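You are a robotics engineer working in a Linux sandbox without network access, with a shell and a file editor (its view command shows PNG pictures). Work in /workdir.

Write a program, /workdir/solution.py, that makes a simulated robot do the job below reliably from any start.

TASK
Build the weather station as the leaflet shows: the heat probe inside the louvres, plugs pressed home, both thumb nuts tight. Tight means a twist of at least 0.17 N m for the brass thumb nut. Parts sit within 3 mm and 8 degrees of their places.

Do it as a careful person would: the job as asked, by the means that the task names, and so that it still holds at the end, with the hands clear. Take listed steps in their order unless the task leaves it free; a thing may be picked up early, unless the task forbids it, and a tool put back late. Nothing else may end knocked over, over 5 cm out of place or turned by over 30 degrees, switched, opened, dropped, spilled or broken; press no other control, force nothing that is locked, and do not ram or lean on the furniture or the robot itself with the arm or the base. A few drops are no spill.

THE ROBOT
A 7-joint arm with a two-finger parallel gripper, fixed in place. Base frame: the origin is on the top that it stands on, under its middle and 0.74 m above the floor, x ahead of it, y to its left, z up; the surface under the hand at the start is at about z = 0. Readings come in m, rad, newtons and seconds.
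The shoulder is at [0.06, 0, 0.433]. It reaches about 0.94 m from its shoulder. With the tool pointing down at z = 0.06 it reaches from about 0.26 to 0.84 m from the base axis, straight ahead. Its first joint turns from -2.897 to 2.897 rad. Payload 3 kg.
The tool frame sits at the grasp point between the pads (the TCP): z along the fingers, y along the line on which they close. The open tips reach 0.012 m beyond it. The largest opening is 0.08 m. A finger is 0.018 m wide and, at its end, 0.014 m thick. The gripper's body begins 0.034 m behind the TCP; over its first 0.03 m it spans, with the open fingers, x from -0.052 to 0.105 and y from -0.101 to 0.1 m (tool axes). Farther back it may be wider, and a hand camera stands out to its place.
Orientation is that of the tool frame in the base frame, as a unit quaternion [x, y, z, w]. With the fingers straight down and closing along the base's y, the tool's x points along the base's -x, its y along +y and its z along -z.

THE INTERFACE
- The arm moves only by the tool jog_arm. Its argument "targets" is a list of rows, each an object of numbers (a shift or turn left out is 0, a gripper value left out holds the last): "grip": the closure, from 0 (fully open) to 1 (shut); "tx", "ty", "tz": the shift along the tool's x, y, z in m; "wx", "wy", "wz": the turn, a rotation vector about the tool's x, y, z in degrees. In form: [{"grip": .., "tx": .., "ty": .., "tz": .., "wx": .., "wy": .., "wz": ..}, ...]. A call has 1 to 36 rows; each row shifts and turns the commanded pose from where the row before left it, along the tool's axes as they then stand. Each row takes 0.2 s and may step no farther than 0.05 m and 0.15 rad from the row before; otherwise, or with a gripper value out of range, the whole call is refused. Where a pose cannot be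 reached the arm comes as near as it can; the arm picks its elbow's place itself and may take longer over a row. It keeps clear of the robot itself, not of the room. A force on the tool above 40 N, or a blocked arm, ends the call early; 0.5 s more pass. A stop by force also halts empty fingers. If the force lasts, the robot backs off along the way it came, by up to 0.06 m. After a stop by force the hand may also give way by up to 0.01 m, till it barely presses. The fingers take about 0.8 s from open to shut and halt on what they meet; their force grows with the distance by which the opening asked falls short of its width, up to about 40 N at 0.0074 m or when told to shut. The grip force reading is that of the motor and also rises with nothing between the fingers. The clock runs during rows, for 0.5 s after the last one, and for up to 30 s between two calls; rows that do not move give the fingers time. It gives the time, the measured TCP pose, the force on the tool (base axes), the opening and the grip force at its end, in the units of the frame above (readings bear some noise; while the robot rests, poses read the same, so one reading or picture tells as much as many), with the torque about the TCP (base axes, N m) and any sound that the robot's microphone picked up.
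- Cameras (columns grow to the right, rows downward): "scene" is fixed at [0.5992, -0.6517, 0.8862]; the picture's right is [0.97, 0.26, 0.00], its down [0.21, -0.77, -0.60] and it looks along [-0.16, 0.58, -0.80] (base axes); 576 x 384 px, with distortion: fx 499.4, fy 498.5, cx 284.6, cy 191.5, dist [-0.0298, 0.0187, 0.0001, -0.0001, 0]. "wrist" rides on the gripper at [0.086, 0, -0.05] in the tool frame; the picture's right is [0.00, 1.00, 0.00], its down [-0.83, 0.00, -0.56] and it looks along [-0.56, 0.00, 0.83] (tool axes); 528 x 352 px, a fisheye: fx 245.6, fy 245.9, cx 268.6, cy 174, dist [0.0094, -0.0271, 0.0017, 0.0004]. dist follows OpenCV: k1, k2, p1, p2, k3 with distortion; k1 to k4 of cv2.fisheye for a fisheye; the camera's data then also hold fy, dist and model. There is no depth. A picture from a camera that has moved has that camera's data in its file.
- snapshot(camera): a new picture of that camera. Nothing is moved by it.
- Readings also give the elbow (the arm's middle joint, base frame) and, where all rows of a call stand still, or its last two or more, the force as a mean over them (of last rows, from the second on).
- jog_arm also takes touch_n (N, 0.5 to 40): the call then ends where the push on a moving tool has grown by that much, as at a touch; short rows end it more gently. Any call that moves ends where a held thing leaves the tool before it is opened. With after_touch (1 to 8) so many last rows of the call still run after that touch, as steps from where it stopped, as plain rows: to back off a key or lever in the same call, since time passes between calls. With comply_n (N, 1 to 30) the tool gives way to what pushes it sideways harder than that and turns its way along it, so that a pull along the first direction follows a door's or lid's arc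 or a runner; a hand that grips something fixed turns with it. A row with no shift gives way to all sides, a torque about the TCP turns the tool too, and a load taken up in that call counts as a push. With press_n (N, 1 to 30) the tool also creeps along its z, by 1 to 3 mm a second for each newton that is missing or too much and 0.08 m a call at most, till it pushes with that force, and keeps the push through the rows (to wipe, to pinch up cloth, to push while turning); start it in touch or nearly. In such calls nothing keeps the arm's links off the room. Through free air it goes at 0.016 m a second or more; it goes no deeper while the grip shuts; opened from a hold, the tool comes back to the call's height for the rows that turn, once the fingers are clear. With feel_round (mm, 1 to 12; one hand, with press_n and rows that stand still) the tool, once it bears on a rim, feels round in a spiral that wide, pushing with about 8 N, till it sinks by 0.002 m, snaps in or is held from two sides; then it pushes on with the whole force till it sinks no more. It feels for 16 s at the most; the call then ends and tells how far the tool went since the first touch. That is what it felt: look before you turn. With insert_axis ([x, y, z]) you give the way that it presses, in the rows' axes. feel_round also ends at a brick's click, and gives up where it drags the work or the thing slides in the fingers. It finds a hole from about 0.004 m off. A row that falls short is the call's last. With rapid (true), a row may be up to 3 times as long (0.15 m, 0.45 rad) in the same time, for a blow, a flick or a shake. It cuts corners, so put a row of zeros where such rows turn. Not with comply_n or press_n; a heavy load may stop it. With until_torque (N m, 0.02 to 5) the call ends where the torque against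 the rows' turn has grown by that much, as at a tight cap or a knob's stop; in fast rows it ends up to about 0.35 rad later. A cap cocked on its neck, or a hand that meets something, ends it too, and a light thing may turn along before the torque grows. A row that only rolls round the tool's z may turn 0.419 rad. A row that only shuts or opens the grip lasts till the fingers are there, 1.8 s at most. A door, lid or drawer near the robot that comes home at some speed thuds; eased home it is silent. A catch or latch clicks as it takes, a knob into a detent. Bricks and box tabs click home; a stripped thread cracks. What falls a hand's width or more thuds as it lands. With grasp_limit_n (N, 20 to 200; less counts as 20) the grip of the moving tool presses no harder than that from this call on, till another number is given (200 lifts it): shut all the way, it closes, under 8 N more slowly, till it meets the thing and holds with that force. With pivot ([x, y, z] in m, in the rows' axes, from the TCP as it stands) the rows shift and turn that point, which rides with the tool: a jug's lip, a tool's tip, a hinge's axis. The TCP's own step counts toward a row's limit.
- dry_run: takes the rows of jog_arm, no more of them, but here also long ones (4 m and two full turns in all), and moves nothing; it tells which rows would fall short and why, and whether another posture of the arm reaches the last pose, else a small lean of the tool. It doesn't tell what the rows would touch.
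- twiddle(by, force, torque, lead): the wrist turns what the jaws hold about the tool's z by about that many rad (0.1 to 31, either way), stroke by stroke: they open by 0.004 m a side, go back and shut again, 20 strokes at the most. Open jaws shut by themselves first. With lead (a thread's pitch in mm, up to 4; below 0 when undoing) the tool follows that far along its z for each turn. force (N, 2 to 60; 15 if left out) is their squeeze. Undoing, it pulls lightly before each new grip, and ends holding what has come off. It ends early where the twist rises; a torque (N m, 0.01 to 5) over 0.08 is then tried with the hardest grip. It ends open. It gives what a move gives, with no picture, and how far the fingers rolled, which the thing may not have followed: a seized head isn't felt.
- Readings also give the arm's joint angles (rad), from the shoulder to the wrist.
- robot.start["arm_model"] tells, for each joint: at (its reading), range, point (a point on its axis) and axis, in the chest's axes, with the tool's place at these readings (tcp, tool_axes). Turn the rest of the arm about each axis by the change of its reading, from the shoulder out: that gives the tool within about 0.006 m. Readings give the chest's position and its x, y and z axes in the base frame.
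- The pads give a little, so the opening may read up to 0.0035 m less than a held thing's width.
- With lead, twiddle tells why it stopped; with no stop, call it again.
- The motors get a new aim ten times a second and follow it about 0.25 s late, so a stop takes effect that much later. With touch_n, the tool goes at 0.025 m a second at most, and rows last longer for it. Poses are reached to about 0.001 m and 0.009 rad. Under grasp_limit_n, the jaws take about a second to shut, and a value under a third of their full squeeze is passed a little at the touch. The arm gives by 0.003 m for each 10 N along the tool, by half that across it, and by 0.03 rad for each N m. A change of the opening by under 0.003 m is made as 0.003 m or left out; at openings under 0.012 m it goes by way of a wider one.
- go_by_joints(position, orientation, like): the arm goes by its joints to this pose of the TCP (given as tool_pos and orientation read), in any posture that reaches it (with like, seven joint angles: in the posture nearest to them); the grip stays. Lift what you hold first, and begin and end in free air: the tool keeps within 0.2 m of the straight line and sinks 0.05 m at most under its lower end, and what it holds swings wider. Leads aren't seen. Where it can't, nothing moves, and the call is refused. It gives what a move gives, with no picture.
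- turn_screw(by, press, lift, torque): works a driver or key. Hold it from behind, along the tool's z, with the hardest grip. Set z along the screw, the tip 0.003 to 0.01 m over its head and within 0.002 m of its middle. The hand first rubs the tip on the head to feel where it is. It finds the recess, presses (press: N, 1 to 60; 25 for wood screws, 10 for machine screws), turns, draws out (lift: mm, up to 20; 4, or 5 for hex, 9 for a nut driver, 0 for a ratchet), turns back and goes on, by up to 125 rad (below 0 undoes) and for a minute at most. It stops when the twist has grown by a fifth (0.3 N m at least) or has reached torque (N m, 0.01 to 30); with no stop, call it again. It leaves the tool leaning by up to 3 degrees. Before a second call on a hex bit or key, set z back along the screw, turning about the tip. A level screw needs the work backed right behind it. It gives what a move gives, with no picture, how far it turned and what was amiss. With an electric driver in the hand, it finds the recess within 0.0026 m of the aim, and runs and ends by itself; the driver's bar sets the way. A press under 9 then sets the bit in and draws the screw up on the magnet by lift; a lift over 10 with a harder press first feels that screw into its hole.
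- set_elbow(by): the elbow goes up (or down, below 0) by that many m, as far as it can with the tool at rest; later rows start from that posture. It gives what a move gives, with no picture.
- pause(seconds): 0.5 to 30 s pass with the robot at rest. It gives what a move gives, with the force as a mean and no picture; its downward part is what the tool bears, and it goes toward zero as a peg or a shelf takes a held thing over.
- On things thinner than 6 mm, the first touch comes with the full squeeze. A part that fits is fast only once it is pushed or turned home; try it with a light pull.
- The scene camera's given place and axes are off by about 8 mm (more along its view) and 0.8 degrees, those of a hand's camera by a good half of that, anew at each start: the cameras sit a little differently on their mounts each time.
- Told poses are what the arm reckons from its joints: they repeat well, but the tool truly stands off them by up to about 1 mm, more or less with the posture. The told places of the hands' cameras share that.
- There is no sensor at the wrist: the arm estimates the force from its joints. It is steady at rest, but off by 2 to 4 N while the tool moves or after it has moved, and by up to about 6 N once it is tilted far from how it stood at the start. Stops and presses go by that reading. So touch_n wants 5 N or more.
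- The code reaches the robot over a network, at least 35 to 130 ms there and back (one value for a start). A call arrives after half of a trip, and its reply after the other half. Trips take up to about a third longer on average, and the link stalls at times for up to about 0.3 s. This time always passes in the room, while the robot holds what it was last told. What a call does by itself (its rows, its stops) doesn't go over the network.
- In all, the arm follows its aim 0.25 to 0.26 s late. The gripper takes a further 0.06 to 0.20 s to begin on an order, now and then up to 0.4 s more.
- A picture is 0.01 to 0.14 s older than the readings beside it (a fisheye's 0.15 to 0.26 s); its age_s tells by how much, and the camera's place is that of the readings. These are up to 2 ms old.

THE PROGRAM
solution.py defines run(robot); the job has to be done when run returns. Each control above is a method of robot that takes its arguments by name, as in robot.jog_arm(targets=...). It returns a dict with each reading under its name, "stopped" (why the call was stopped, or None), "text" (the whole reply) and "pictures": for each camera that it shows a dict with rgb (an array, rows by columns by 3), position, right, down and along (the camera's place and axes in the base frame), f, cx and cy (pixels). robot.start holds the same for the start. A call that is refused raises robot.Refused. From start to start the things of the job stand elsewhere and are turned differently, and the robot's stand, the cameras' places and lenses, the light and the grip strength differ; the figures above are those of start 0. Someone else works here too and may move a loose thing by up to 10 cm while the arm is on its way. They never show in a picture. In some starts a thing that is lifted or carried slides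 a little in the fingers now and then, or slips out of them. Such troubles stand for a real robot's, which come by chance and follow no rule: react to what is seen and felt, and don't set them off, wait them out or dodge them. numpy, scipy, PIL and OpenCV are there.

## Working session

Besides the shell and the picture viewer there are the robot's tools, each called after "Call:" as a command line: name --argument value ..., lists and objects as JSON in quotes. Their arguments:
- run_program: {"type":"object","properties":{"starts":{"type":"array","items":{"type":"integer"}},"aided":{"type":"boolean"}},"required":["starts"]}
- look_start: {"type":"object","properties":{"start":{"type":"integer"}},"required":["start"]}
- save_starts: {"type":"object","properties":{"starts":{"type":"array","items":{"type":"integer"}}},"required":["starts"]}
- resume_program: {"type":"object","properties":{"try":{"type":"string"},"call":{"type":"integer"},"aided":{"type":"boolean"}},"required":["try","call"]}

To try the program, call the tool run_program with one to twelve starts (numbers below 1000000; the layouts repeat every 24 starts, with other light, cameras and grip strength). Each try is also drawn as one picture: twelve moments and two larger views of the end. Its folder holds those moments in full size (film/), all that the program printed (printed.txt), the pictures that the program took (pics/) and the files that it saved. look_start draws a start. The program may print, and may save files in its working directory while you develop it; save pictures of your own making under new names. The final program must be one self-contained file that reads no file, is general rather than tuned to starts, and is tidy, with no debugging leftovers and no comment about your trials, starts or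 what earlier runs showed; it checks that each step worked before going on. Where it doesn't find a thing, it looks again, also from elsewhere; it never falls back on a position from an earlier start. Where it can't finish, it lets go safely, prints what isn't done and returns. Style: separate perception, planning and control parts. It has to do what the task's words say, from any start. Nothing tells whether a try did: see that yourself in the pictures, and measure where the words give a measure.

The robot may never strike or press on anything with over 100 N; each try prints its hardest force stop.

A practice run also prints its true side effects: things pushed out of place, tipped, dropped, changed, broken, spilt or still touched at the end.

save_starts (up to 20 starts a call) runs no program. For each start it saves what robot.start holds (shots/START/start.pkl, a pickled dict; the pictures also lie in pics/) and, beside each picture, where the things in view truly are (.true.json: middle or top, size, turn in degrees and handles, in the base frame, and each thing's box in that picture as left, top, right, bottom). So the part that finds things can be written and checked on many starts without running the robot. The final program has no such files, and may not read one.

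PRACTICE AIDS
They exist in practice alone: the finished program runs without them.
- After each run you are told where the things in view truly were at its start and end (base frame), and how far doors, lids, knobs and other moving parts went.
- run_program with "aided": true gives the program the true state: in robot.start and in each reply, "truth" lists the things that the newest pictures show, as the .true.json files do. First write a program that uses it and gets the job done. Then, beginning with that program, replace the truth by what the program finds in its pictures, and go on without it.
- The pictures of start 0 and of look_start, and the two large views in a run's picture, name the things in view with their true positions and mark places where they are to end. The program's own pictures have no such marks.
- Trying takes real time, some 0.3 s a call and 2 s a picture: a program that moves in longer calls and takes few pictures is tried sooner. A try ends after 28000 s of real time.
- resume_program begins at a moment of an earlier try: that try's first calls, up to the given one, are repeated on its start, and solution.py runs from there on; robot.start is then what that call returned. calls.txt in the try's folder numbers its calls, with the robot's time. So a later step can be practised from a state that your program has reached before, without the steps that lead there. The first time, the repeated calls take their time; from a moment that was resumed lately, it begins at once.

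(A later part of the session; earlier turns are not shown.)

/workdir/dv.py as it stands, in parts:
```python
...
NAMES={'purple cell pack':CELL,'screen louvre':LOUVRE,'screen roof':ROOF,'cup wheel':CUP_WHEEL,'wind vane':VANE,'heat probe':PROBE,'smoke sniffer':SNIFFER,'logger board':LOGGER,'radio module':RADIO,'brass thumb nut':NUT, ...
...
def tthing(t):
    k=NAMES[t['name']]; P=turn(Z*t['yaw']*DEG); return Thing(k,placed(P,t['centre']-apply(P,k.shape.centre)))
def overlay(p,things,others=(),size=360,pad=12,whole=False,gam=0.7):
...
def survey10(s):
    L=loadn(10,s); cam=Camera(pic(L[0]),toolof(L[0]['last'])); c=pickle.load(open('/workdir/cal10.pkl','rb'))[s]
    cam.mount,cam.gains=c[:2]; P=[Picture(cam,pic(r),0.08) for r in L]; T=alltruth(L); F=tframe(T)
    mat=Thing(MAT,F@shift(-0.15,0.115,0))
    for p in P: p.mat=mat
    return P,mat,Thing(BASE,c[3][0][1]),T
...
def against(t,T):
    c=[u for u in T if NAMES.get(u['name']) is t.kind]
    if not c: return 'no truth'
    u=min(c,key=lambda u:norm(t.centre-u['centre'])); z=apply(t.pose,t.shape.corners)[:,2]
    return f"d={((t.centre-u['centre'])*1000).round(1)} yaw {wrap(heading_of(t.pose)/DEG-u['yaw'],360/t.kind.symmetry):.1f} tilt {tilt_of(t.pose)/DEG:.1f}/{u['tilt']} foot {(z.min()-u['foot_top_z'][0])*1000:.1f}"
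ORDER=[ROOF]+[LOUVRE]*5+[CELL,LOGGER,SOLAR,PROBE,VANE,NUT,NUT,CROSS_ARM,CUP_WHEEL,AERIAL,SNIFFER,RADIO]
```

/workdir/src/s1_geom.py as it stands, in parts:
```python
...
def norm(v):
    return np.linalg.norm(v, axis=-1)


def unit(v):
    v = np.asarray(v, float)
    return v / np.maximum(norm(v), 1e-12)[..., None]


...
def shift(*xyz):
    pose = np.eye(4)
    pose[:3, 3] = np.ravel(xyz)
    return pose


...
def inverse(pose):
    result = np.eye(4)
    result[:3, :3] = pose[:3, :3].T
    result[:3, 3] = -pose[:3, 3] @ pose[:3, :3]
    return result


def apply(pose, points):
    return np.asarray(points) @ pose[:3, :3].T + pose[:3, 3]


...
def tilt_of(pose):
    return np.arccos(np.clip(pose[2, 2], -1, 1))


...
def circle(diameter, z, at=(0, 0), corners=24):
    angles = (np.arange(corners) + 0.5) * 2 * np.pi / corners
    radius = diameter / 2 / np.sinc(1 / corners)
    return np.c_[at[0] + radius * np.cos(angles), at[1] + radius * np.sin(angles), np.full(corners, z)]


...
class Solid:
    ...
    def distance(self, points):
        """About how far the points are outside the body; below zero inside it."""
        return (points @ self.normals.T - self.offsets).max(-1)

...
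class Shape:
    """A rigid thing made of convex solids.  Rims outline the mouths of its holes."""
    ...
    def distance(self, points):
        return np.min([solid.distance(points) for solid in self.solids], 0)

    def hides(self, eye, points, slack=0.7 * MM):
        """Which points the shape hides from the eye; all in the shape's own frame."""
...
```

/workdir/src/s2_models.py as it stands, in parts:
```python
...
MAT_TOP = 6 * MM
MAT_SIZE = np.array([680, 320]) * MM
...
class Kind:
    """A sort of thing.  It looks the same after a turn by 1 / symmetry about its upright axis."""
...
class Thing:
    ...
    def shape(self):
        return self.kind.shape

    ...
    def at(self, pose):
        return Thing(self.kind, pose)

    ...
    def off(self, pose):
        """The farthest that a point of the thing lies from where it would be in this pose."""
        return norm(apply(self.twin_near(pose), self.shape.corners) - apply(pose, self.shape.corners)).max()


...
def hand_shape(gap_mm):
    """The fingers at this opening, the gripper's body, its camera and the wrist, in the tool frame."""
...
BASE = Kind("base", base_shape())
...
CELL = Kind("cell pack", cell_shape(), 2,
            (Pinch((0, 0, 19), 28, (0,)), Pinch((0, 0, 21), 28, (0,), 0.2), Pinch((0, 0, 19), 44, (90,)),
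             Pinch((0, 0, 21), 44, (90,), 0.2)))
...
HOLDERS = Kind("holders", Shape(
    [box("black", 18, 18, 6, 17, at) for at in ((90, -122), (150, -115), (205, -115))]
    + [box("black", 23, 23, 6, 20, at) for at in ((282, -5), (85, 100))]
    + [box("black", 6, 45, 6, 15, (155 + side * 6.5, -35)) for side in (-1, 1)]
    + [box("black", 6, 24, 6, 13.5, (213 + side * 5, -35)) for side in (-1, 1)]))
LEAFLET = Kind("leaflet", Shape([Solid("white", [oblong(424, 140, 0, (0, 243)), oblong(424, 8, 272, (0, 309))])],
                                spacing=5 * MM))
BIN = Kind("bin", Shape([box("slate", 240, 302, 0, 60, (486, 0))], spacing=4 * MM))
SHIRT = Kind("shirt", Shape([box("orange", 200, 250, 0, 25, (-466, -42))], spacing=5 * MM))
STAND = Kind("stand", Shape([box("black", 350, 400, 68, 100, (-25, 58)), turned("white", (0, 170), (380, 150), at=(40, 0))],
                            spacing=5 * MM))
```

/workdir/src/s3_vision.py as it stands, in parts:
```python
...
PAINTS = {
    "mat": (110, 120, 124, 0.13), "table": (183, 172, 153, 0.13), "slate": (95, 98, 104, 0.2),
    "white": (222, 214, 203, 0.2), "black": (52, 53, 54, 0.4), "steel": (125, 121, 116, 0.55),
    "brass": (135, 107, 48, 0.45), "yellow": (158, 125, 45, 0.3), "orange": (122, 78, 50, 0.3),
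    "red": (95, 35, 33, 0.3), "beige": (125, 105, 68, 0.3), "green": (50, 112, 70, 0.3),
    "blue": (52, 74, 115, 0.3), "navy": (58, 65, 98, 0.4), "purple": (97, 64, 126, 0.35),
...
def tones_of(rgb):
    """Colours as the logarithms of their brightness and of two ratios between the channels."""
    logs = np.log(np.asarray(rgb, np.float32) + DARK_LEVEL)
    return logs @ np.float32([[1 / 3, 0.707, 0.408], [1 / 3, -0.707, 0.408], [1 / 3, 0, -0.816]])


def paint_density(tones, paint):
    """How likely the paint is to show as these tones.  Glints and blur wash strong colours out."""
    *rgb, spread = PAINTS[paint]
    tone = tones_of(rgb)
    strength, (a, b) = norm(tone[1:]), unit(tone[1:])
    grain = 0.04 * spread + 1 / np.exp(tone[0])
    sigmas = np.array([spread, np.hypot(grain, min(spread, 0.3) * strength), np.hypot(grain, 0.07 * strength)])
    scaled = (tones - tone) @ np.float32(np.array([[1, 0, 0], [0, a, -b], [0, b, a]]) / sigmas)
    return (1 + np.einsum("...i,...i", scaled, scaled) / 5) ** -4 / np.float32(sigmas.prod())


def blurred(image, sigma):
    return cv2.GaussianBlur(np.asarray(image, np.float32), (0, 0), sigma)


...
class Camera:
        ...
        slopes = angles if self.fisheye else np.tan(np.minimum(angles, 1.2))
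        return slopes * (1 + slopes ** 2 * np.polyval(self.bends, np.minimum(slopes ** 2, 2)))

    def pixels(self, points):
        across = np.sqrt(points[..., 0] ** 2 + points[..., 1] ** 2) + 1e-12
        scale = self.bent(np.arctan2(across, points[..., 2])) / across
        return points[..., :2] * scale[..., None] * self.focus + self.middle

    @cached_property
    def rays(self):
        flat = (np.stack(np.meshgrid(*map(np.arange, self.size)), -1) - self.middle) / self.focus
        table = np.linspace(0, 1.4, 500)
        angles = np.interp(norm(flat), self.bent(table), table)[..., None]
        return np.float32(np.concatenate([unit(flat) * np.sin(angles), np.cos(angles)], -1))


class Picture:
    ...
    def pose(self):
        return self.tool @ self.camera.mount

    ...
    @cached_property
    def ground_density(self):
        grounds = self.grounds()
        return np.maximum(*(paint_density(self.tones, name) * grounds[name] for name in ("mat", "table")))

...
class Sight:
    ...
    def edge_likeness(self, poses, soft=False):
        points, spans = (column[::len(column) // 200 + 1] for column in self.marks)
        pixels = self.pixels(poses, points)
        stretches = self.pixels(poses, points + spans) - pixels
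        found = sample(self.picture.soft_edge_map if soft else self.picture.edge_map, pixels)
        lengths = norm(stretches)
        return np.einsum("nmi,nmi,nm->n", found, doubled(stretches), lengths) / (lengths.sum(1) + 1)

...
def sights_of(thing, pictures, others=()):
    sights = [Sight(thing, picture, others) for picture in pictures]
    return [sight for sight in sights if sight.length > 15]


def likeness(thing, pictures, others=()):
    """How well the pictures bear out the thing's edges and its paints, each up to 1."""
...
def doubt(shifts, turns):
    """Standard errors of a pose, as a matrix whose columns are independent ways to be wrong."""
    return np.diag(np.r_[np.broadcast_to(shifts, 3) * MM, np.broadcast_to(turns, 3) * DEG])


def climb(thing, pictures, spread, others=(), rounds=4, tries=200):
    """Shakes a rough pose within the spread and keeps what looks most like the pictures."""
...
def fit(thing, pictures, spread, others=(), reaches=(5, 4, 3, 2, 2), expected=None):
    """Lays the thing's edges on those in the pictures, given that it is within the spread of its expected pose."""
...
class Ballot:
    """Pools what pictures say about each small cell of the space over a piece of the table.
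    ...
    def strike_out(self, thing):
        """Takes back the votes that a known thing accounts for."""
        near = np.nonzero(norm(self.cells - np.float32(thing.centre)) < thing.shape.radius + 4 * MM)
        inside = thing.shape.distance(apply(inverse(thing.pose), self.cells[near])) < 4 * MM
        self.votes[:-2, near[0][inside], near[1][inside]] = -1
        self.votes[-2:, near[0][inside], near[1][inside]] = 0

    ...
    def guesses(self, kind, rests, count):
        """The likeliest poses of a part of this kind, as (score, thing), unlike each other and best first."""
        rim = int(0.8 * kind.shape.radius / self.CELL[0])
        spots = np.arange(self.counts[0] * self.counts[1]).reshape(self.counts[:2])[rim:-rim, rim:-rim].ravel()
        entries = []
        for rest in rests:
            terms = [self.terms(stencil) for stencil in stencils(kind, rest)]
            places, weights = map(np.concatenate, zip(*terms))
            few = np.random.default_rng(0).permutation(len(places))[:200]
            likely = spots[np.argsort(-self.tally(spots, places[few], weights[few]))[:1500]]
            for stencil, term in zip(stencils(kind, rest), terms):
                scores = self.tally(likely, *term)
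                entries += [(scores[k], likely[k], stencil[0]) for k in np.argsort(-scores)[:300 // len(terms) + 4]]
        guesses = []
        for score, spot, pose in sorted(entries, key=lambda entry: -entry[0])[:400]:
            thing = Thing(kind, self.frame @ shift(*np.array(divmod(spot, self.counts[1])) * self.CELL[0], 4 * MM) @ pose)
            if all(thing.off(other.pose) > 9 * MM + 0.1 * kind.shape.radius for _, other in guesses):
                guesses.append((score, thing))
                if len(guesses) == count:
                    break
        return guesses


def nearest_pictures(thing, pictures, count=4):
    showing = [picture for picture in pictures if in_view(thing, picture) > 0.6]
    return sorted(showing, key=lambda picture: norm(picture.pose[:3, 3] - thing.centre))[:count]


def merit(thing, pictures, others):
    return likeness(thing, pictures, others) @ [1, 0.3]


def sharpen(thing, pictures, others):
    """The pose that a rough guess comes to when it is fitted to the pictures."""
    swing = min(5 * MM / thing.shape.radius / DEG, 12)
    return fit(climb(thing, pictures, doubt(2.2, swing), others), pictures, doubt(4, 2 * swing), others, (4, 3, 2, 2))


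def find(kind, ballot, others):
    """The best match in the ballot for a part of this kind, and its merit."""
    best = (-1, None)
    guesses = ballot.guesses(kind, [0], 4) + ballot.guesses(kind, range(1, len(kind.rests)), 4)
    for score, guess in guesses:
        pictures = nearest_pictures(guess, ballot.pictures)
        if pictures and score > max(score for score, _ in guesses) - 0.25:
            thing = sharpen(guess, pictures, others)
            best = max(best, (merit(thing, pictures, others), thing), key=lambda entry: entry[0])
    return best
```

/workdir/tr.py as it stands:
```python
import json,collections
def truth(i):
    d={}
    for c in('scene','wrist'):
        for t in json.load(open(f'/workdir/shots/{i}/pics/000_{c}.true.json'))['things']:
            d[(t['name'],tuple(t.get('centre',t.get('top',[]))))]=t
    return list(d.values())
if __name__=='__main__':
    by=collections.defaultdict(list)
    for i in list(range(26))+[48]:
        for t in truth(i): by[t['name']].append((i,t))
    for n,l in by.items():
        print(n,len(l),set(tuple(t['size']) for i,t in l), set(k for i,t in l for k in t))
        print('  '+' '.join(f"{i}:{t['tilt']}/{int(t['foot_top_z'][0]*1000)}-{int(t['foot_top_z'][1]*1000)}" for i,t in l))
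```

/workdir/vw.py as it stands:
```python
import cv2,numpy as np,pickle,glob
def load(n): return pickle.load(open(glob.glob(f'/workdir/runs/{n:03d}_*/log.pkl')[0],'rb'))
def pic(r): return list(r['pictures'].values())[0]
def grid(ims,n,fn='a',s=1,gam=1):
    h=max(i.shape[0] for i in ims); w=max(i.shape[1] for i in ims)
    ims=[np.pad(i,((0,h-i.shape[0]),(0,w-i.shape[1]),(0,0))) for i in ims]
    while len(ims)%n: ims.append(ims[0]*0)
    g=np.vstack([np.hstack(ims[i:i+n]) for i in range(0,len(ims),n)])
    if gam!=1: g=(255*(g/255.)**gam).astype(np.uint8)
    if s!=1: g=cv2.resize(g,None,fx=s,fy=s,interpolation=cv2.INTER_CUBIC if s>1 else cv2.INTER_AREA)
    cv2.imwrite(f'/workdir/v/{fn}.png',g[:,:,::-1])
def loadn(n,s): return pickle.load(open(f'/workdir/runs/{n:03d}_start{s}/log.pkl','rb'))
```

View /workdir/v/a3.png

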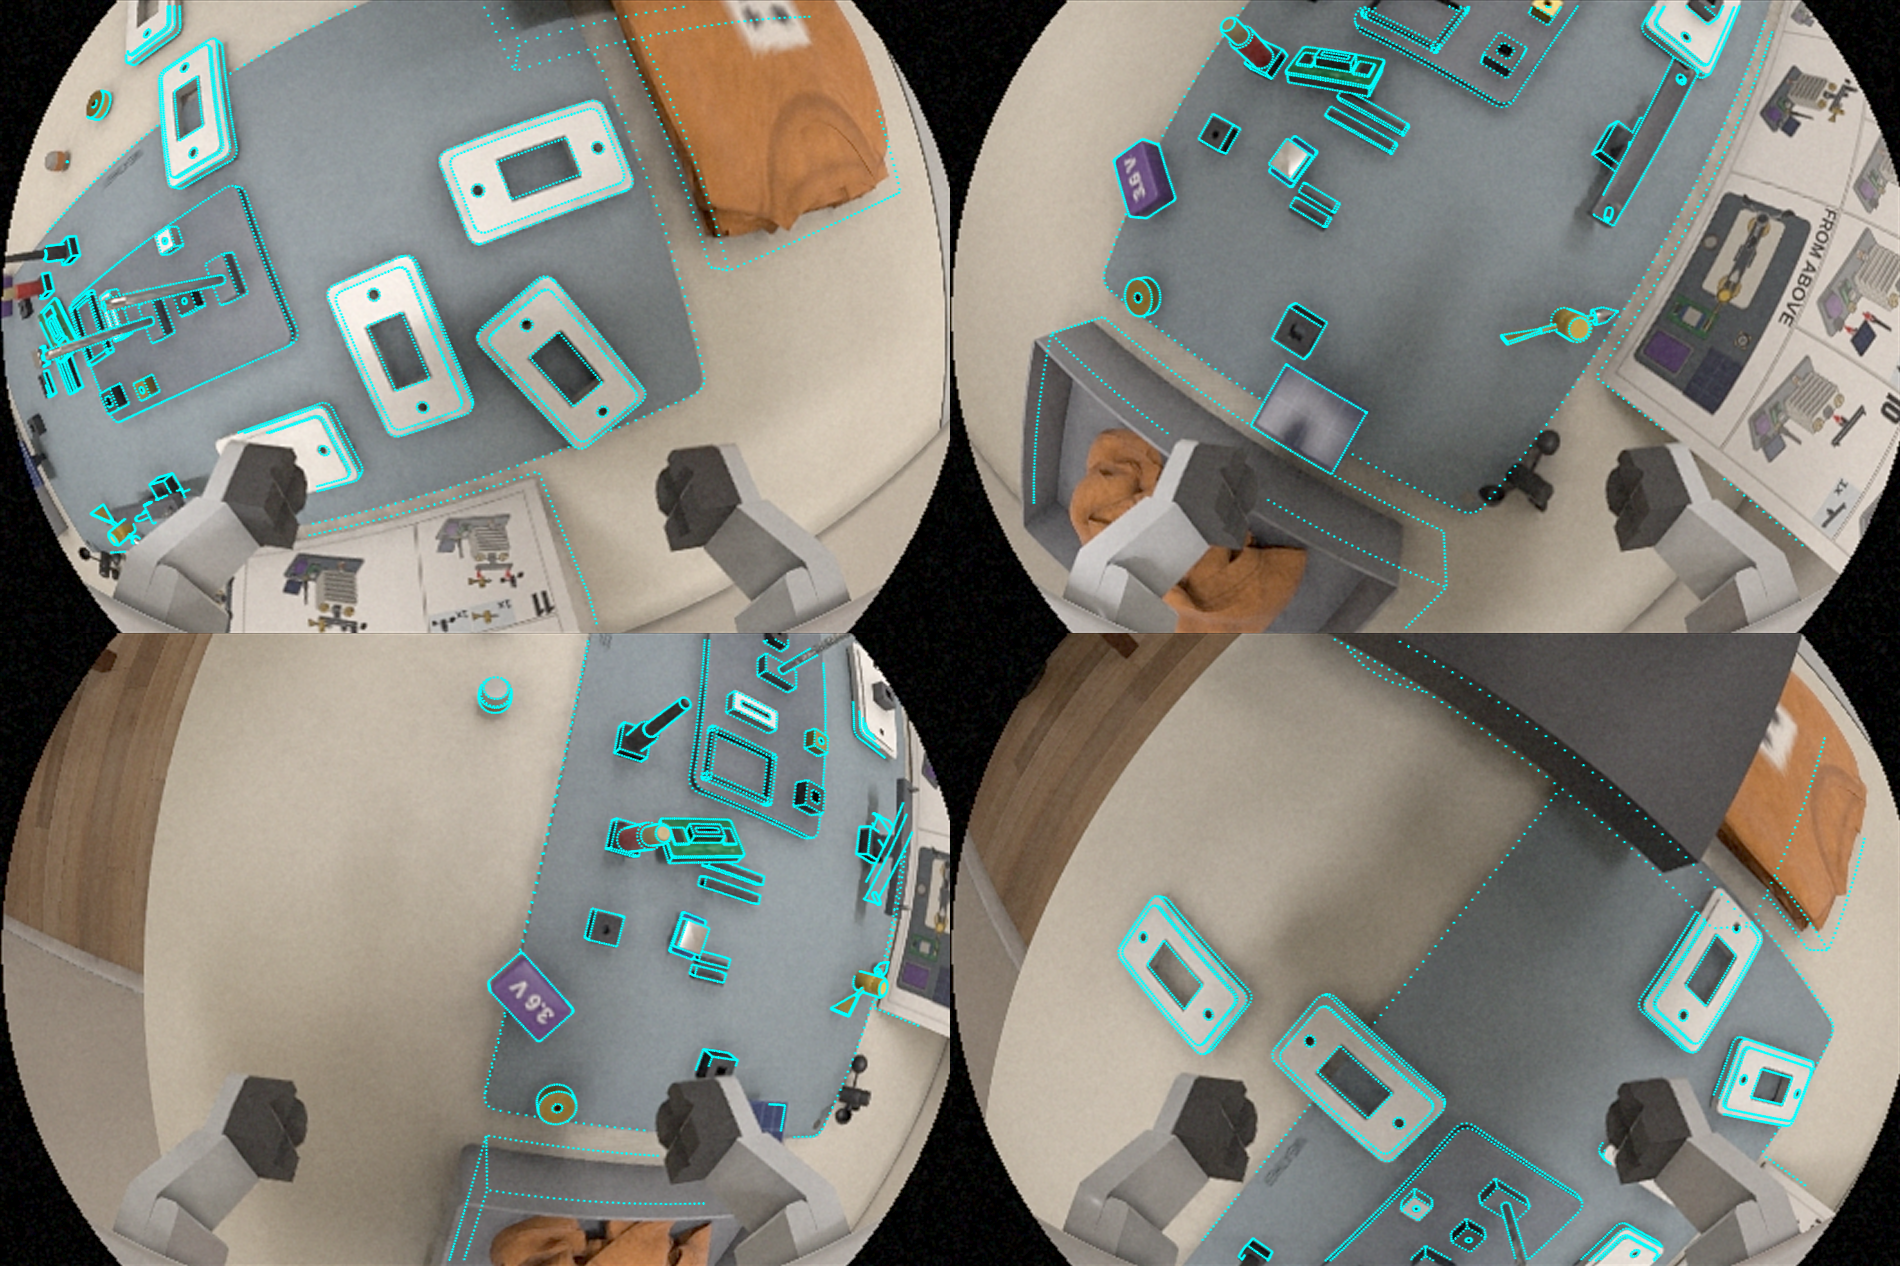

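```bash
cd /workdir && python - <<'E'
s=open('src/s3_vision.py').read()
a=s.index('    @cached_property\n    def usable'); b=s.index('    @cached_property\n    def sharp')
s=s[:a]+'''    def covered(self, shape, pose):
        """A mask of the pixels that a shape in this pose fills."""
        view, rays = inverse(pose) @ self.pose, self.camera.rays[1::3, 1::3]
        hidden = shape.hides(view[:3, 3], apply(view, 2 * rays.reshape(-1, 3)))
        return cv2.resize(np.uint8(hidden).reshape(rays.shape[:2]), tuple(self.camera.size)) > 0

    @cached_property
    def usable(self):
        """1 where the picture shows the room, 0 on the robot and outside the lens's circle."""
        mask = (self.camera.rays[..., 2] > np.cos(1.04)) & ~self.covered(STAND.shape, np.eye(4))
        if self.gap is not None:
            mask &= ~self.covered(Shape(hand_shape(round(self.gap / MM)).solids[:7]), self.tool)
        return np.float32(cv2.erode(np.uint8(mask), np.ones((7, 7)), borderValue=0))

'''+s[b:]
open('src/s3_vision.py','w').write(s)
E
cat > t.py <<'E'
from dv import *
for s in (0,3):
    P,mat,base,T=survey10(s); t0=time.time()
    B=Ballot(P,mat.pose@shift(0,-0.07,0),(0.48,0.37))
    K=[Thing(k,mat.pose) for k in(HOLDERS,LEAFLET,BIN,SHIRT)]+[Thing(STAND,np.eye(4)),base]
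    for k in K: B.strike_out(k)
    for k in (CROSS_ARM,CUP_WHEEL):
        for sc,g in B.guesses(k,[0],3)+B.guesses(k,range(1,len(k.rests)),2):
            V=nearest_pictures(g,P); t=sharpen(g,V,K); print(k.name,round(float(sc),2),against(g,T),'->',against(t,T),likeness(t,V,K))
    v=B.votes.reshape(-1,*B.counts); im=lambda a:np.uint8(np.clip(a*127+128,0,255)).T[...,None].repeat(3,2)
    grid([im(v[B.channels.index('black'),...,z]) for z in(2,5,7)]+[im(2*v[-2,...,z]) for z in(2,5,7)],3,'a',1.7)
E
cat > t2.py <<'E'
from dv import *
D=[survey10(s) for s in range(4)]
def cs(f,x,frame):
    x=np.array(x,float)
    def sc(x):
        k=Kind('x',f(*x)); return sum(sg.length*sg.edge_likeness(sg.thing.pose[None],True)[0] for P,mat,_,_ in D for sg in sights_of(Thing(k,frame(mat)),P[1:9]))
    for it in range(2):
        for i in range(len(x)):
            c=[x+np.eye(len(x))[i]*d for d in (np.arange(-12,13,2) if it==0 else range(-3,4))]; x=max(c,key=sc)
        print(x)
bx=lambda x0,x1,y0,y1,z0,z1:Shape([box('black',x1-x0,y1-y0,z0,z1,((x0+x1)/2,(y0+y1)/2))],spacing=6*MM)
cs(bx,[368,606,-168,130,0,68],lambda m:m.pose)
STAND.shape=bx(0,1,0,1,0,1)
for d in D:
    for p in d[0]: p.__dict__.pop('usable',0)
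cs(bx,[-200,150,-140,238,68,100],lambda m:np.eye(4))
E
python t2.py > o1.txt & python t.py; wait; cat o1.txt
```

```text
cross arm 1.03 d=[-465.2   19.8   -3.5] yaw -56.0 tilt 0.0/0 foot -3.0 -> d=[-465.2   19.8   -3.5] yaw -56.0 tilt 0.0/0 foot -3.0 [0. 0.]
cross arm 0.96 d=[-456.7   49.5   -3.5] yaw -44.0 tilt 0.0/0 foot -3.0 -> d=[-464.3   49.2   -0.3] yaw -41.3 tilt 3.2/0 foot -0.0 [ 0.466 -0.957]
cross arm 0.89 d=[-469.5   -1.4   -3.5] yaw -56.0 tilt 0.0/0 foot -3.0 -> d=[-469.5   -1.4   -3.5] yaw -56.0 tilt 0.0/0 foot -3.0 [0. 0.]
cross arm 0.84 d=[-465.2    7.1   -7.5] yaw -48.0 tilt 36.3/0 foot -3.0 -> d=[-473.8    8.1   -8.1] yaw -35.8 tilt 35.1/0 foot -4.4 [ 0.508 -0.962]
cross arm 0.82 d=[-467.3   -3.5   -7.5] yaw -40.0 tilt 36.3/0 foot -3.0 -> d=[-473.4    2.5   -7.6] yaw -35.2 tilt 31.6/0 foot -4.7 [ 0.513 -0.968]
cup wheel 0.65 d=[ 10.3 -11.8  -2. ] yaw 1.0 tilt 0.0/0 foot -2.0 -> d=[  9.2 -11.5   0.7] yaw -0.8 tilt 2.6/0 foot 0.0 [0.54  0.823]
cup wheel 0.53 d=[-240.   204.5   -2. ] yaw -44.0 tilt 0.0/0 foot -2.0 -> d=[-234.3  208.    -4.7] yaw -41.4 tilt 2.1/0 foot -4.6 [0.069 0.555]
cup wheel 0.48 d=[-401.2  353.    -2. ] yaw -54.0 tilt 0.0/0 foot -2.0 -> d=[-401.4  353.2   -4.4] yaw -44.7 tilt 6.3/0 foot -5.6 [0.094 0.499]
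cup wheel 0.52 d=[-246.3  198.2   11.3] yaw -25.9 tilt 63.5/0 foot -2.0 -> d=[-244.   205.6   12.9] yaw -28.9 tilt 56.2/0 foot -5.7 [0.154 0.638]
cup wheel 0.52 d=[-252.7  230.     3.3] yaw 12.7 tilt 134.7/0 foot -2.0 -> d=[-251.   235.5   -2.2] yaw 30.0 tilt 126.3/0 foot -14.9 [0.194 0.63 ]
cross arm 0.82 d=[-364.  -342.    -3.5] yaw 88.0 tilt 0.0/0 foot -3.0 -> d=[-370.9 -344.7   -0.2] yaw 89.4 tilt 17.3/0 foot 0.5 [ 0.488 -0.94 ]
cross arm 0.79 d=[-364.  -312.    -3.5] yaw -88.0 tilt 0.0/0 foot -3.0 -> d=[-371.7 -314.6   -4.1] yaw 81.5 tilt 14.7/0 foot -3.6 [ 0.481 -0.959]
cross arm 0.71 d=[ 269.  -180.    -3.5] yaw 88.0 tilt 0.0/0 foot -3.0 -> d=[ 273.1 -179.1    1.9] yaw -84.4 tilt 27.0/0 foot 4.2 [0.183 0.961]
cross arm 0.71 d=[-136.   -24.    -3.5] yaw 0.0 tilt 180.0/0 foot -3.0 -> d=[-136.1  -20.8  -11.1] yaw -0.7 tilt 173.6/0 foot -13.0 [0.274 0.496]
cross arm 0.67 d=[-286.  -39.  -26.] yaw -88.0 tilt 90.0/0 foot -3.0 -> d=[-287.6  -38.6  -24.5] yaw -89.0 tilt 107.5/0 foot -8.9 [0.258 0.291]
cup wheel 0.53 d=[-335.  -83.    3.] yaw 31.0 tilt 0.0/31 foot 24.0 -> d=[-339.6  -82.5    4.9] yaw 31.1 tilt 10.3/31 foot 22.9 [0.119 0.539]
cup wheel 0.46 d=[-491. -101.    3.] yaw 11.0 tilt 0.0/31 foot 24.0 -> d=[-491.   -99.6    0.3] yaw 11.7 tilt 11.2/31 foot 18.4 [0.116 0.392]
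cup wheel 0.45 d=[-506. -101.    3.] yaw 36.0 tilt 0.0/31 foot 24.0 -> d=[-512.5 -100.2    4.6] yaw 31.5 tilt 24.7/31 foot 15.6 [0.103 0.551]
cup wheel 0.5 d=[-335.   -92.    16.3] yaw 44.0 tilt 63.5/31 foot 24.0 -> d=[-329.8  -88.2   22.5] yaw 59.8 tilt 64.7/31 foot 29.3 [0.123 0.63 ]
cup wheel 0.49 d=[-359.   -74.     8.3] yaw -32.3 tilt 134.7/31 foot 24.0 -> d=[-360.3  -70.7    6.6] yaw -3.0 tilt 119.9/31 foot 10.5 [0.148 0.648]
[ 374.  594. -162.  122.    0.   66.]
[ 374.  591. -163.  123.    0.   66.]
[-210.  148. -130.  238.   68.  102.]
[-207.  148. -129.  238.   68.  102.]
```

View /workdir/v/a.png

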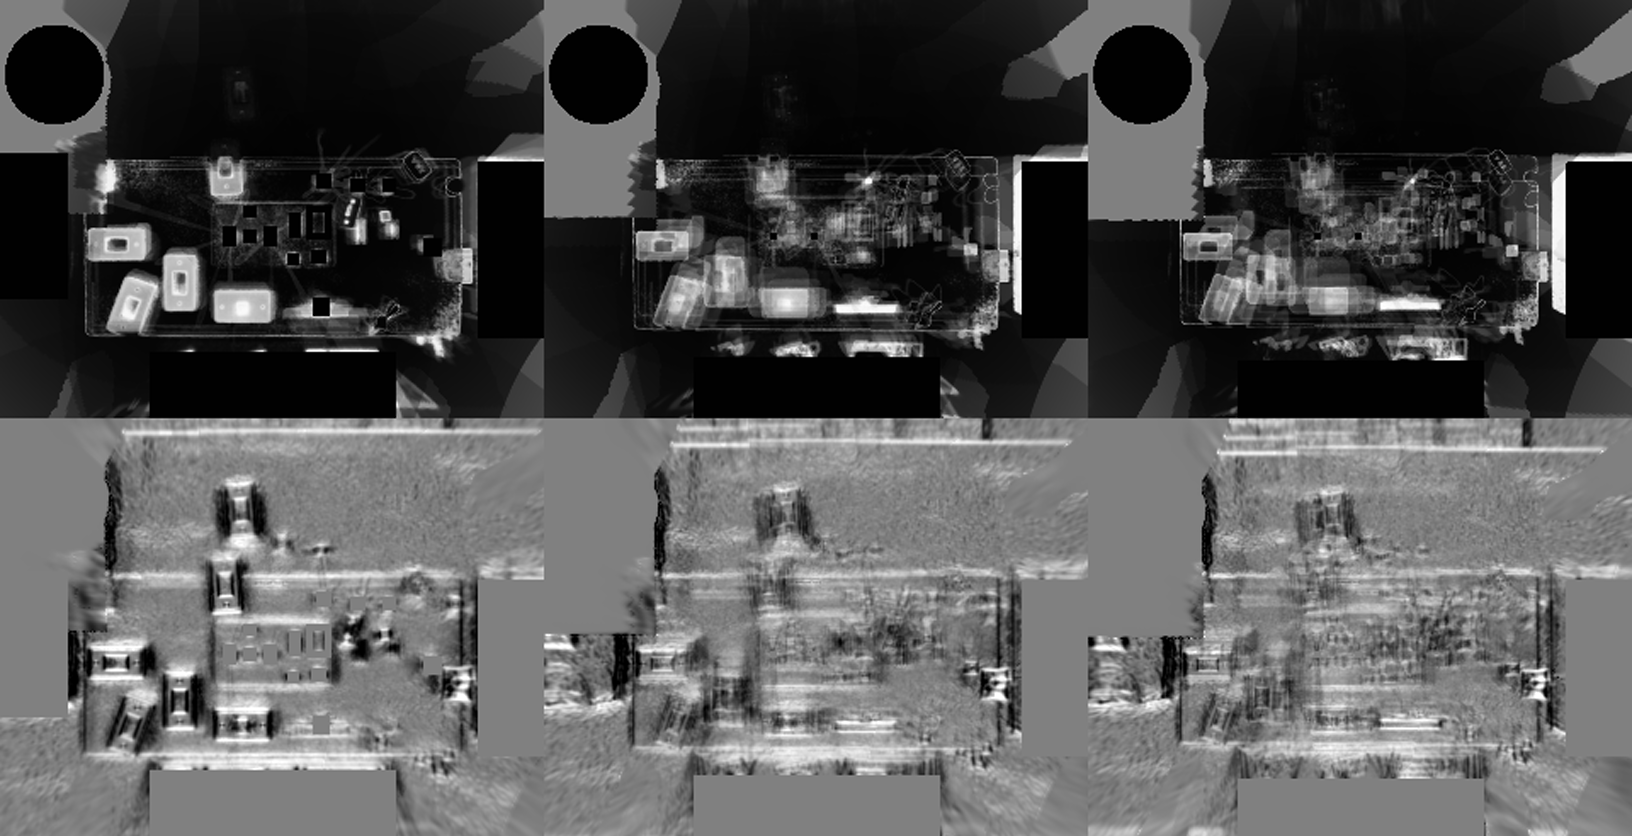

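```bash
cd /workdir && python - <<'E'
s=open('src/s2_models.py').read()
s=s.replace('box("slate", 240, 302, 0, 60, (486, 0))','box("slate", 232, 300, 0, 68, (483, -20))').replace('box("black", 350, 400, 68, 100, (-25, 58))','box("black", 360, 382, 66, 103, (-30, 50))')
open('src/s2_models.py','w').write(s)
s=open('src/s3_vision.py').read()
a=s.index('def paint_density'); b=s.index('def blurred')
s=s[:a]+'''def paint_match(tones, paint):
    """From 0 to 1, how well these tones suit the paint.  Glints and blur wash strong colours out."""
    *rgb, spread = PAINTS[paint]
    tone = tones_of(rgb)
    strength, (a, b) = norm(tone[1:]), unit(tone[1:])
    grain = 0.04 * spread + 1 / np.exp(tone[0])
    sigmas = np.array([spread, np.hypot(grain, min(spread, 0.3) * strength), np.hypot(grain, 0.07 * strength)])
    scaled = (tones - tone) @ np.float32(np.array([[1, 0, 0], [0, a, -b], [0, b, a]]) / sigmas)
    return np.exp(-scaled[..., 0] ** 2 / 2) / (1 + (scaled[..., 1] ** 2 + scaled[..., 2] ** 2) / 7) ** 3


'''+s[b:]
s=s.replace('ground_density','ground_match').replace('paint_density','paint_match')
s=s.replace('''            density = paint_match(self.tones, paint)
            self.paint_maps[paint] = (2 * density / (density + self.ground_match + 2) - 1) * self.usable''','''            match = paint_match(self.tones, paint)
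            self.paint_maps[paint] = (2.1 * match / (match + 2 * self.ground_match + 0.05) - 1) * self.usable''')
s=s.replace('''            thing = Thing(kind, self.frame @ shift(*np.array(divmod(spot, self.counts[1])) * self.CELL[0], 4 * MM) @ pose)
''','''            thing = Thing(kind, self.frame @ shift(np.r_[divmod(spot, self.counts[1]), 0] * self.CELL) @ pose)
            thing = thing.at(shift(-Z * height_over_ground(thing, self.pictures[0].mat)) @ thing.pose)
''')
a=s.index('def nearest_pictures'); 
s=s[:a]+'''def height_over_ground(thing, mat):
    corners = apply(inverse(mat.pose) @ thing.pose, thing.shape.corners)
    return np.min(corners[:, 2] - MAT_TOP * np.all(np.abs(corners[:, :2]) < MAT_SIZE / 2, 1))


def overlap(thing, others):
    """The share of a thing's skin that would lie in or on other things."""
    points = apply(thing.pose, thing.shape.cloud)
    return sum(np.mean(other.shape.distance(apply(inverse(other.pose), points)) < 0.5 * MM) for other in others
               if norm(other.centre - thing.centre) < other.shape.radius + thing.shape.radius)


'''+s[a:]
s=s.replace('''    return likeness(thing, pictures, others) @ [1, 0.3]''','''    """How believable a find is; sure finds have about 0.5 or more."""
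    edges, paints = likeness(thing, pictures, others)
    return edges * (1 + 0.3 * paints) + 0.1 * paints - 2 * max(overlap(thing, others) - 0.2, 0)''')
a=s.index('def find(kind')
s=s[:a]+'''def find(kind, ballot, others):
    """The best match in the ballot for a part of this kind, and its merit."""
    rough = []
    for _, guess in ballot.guesses(kind, [0], 8) + ballot.guesses(kind, range(1, len(kind.rests)), 10):
        pictures = nearest_pictures(guess, ballot.pictures)
        if pictures and overlap(guess, others) < 0.4:
            guess = climb(guess, pictures, slack(guess), others, rounds=2, tries=100)
            rough.append((merit(guess, pictures, others), guess, pictures))
    finds = [(-1, None)]
    for _, guess, pictures in sorted(rough, key=lambda entry: -entry[0])[:4]:
        thing = sharpen(guess, pictures, others)
        finds.append((merit(thing, pictures, others), thing))
    return max(finds, key=lambda entry: entry[0])
'''
a=s.index('def sharpen'); b=s.index('def find(kind')
s=s[:a]+'''def slack(thing):
    """How far off a guess from a ballot tends to be."""
    return doubt(2, min(5 * MM / thing.shape.radius / DEG, 12))


def sharpen(thing, pictures, others):
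    """The pose that a rough guess comes to when it is fitted to the pictures."""
    return fit(climb(thing, pictures, slack(thing), others), pictures, 2 * slack(thing), others, (4, 3, 2, 2))


'''+s[b:]
open('src/s3_vision.py','w').write(s)
E
cat > t.py <<'E'
from dv import *
for s in map(int,sys.argv[1:]):
    P,mat,base,T=survey10(s); t0=time.time()
    B=Ballot(P,mat.pose@shift(0,-0.07,0),(0.48,0.37))
    K=[Thing(k,mat.pose) for k in(HOLDERS,LEAFLET,BIN,SHIRT)]+[Thing(STAND,np.eye(4))]
    for k in K: B.strike_out(k)
    print(s,[(round(float(a),2),round(float(t.off(base.pose)),3)) for a,t in B.guesses(BASE,[0],3)],time.time()-t0); K.append(base); B.strike_out(base)
    for i,k in enumerate(ORDER):
        m,t=find(k,B,K); V=nearest_pictures(t,P); l=likeness(t,V,K); K.append(t); B.strike_out(t)
        if k not in ORDER[i+1:]: print(k.name,round(m,2),l.round(2),against(t,T),'next',round(find(k,B,K)[0],2),round(time.time()-t0))
E
python t.py 0 > o0.txt & python t.py 3 > o1.txt; wait; cat o0.txt o1.txt
```

```text
0 [(0.91, 0.003), (0.33, 0.026), (0.31, 0.022)] 5.746425151824951
screen roof 0.99 [0.73 0.81] d=[ 1.5  0.7 -0.9] yaw 0.1 tilt 0.8/0 foot -0.7 next 0.81 12
screen louvre 0.84 [0.67 0.57] d=[ 0.8  0.  -0.2] yaw -0.0 tilt 0.3/0 foot 0.2 next 0.33 28
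cell pack 1.03 [0.8  0.68] d=[0.4 0.5 0.7] yaw -2.0 tilt 11.7/10 foot 1.1 next 0.33 31
logger board 0.7 [0.65 0.19] d=[ 1.  -0.6  0.9] yaw -0.7 tilt 32.1/33 foot 7.3 next 0.49 38
solar panel 0.84 [0.6  0.86] no truth next 0.51 43
heat probe 0.82 [0.61 0.74] d=[1.1 0.1 0.3] yaw 2.7 tilt 0.1/0 foot 0.8 next 0.44 46
wind vane 0.73 [0. 0.] d=[-550.    -9.8   -5.8] yaw 143.4 tilt 35.9/0 foot -12.9 next 0.65 50
thumb nut 1.15 [0.83 0.92] d=[-0.1 -0.  -0.9] yaw 7.4 tilt 5.7/0 foot -1.6 next 0.55 55
cross arm 0.69 [0.5  0.74] d=[-2.5 10.3 -8.8] yaw 6.0 tilt 18.3/0 foot -8.1 next 0.38 59
cup wheel 0.73 [0.54 0.73] d=[  9.3 -11.5   0.7] yaw -0.6 tilt 2.1/0 foot 0.1 next 0.13 65
stub aerial 0.78 [0.58 0.76] d=[ 0.4  0.4 -2.8] yaw -3.0 tilt 0.1/0 foot -2.3 next 0.34 68
smoke sniffer 0.78 [0.55 0.74] d=[ 0.4  0.8 -0.9] yaw 3.8 tilt 1.0/0 foot -1.4 next 0.62 73
radio module 0.6 [0.49 0.47] d=[ 1.  -0.6  1.1] yaw -0.3 tilt 5.6/0 foot 0.9 next 0.51 77
3 [(0.84, 0.003), (0.36, 0.022), (0.28, 0.026)] 5.584006309509277
screen roof 0.97 [0.71 0.81] d=[ 1.4  1.  -1.6] yaw 0.0 tilt 0.7/0 foot -1.4 next 0.72 12
screen louvre 0.83 [0.65 0.62] d=[ 0.9  0.3 -0.8] yaw 0.3 tilt 0.2/0 foot -0.5 next 0.27 28
cell pack 0.97 [0.76 0.64] d=[ 1.4  0.3 -0.1] yaw -0.2 tilt 2.6/0 foot -0.9 next 0.33 32
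logger board 0.71 [0.62 0.32] d=[1.6 0.7 0.1] yaw 0.2 tilt 32.8/33 foot 6.6 next 0.37 37
solar panel 0.56 [0.52 0.19] no truth next 0.21 41
heat probe 0.73 [0.54 0.73] d=[ 1.5  0.1 -0.8] yaw 5.8 tilt 0.3/0 foot -0.3 next 0.36 44
wind vane 0.74 [0.53 0.8 ] d=[1.5 0.  0.2] yaw -179.1 tilt 4.1/0 foot -0.3 next 0.55 48
thumb nut 0.97 [0.71 0.85] d=[ 1.4  0.4 -0.4] yaw 2.6 tilt 1.4/0 foot -0.6 next 0.7 53
cross arm 0.77 [0.54 0.84] d=[ 1.5  2.2 -1.9] yaw 0.4 tilt 5.0/0 foot -1.5 next 0.42 59
cup wheel 0.21 [ 0.22 -0.03] d=[-0.6 -7.4 10.5] yaw -0.9 tilt 21.1/31 foot 23.4 next 0.2 65
stub aerial 0.75 [0.62 0.46] no truth next 0.34 67
smoke sniffer 0.71 [0.6  0.41] d=[ 1.8  0.1 -0.9] yaw -5.6 tilt 0.9/0 foot -1.4 next 0.45 71
radio module 0.67 [0.53 0.56] d=[1.4 0.1 0.1] yaw 0.5 tilt 1.0/0 foot 0.0 next 0.44 75
```

```bash
cd /workdir && cat > t2.py <<'E'
from dv import *
for k in NAMES.values(): print(k.name,[round(tilt_of(r)/DEG) for r in k.rests])
P,mat,base,T=survey10(3); t=tthing([t for t in T if t['name']=='cup wheel'][0])
K=[Thing(k,mat.pose) for k in(HOLDERS,LEAFLET,BIN,SHIRT)]
B=Ballot(P,shift(t.centre*[1,1,0]),(0.08,0.08)); ims=[]
for sc,g in B.guesses(CUP_WHEEL,range(len(CUP_WHEEL.rests)),3):
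    V=nearest_pictures(g,P); t=sharpen(g,V,K); print(sc,tilt_of(g.pose)/DEG,against(t,T),[likeness(t,[p],K).round(2) for p in V])
    ims+=[overlay(p,[t],size=300) for p in (V*4)[:4]]
grid(ims,4)
E
python t2.py
```

```text
cell pack [0, 180, 90, 90]
screen louvre [0, 180, 90, 90]
screen roof [0, 180, 137, 90, 90]
cup wheel [0, 135, 180, 153, 64]
wind vane [0, 90, 90, 180, 143, 28, 90]
heat probe [0, 90, 180]
smoke sniffer [0, 180, 90, 49]
logger board [0, 180, 33, 144, 82, 82]
radio module [0, 180, 38, 94, 117, 48]
thumb nut [0, 180, 90]
cross arm [0, 90, 180, 36]
stub aerial [0, 94, 180]
solar panel [0, 155, 72, 61, 60, 60]
0.23603854 0.0 d=[ -3.2 -13.4  10.5] yaw 5.3 tilt 14.1/31 foot 27.6 [array([0.11, 0.18]), array([ 0.12, -0.08]), array([0.13, 0.12]), array([ 0.09, -0.44])]
0.20975232 180.0 d=[ -1.8 -15.4   0.1] yaw 6.2 tilt 172.2/31 foot 20.2 [array([0.08, 0.17]), array([ 0.11, -0.26]), array([0.18, 0.07]), array([ 0.02, -0.31])]
0.19139859 180.0 d=[ -4.2 -20.4   2.6] yaw 6.1 tilt 174.7/31 foot 23.8 [array([0.1 , 0.13]), array([ 0.12, -0.36]), array([0.18, 0.05]), array([ 0.06, -0.32])]
```

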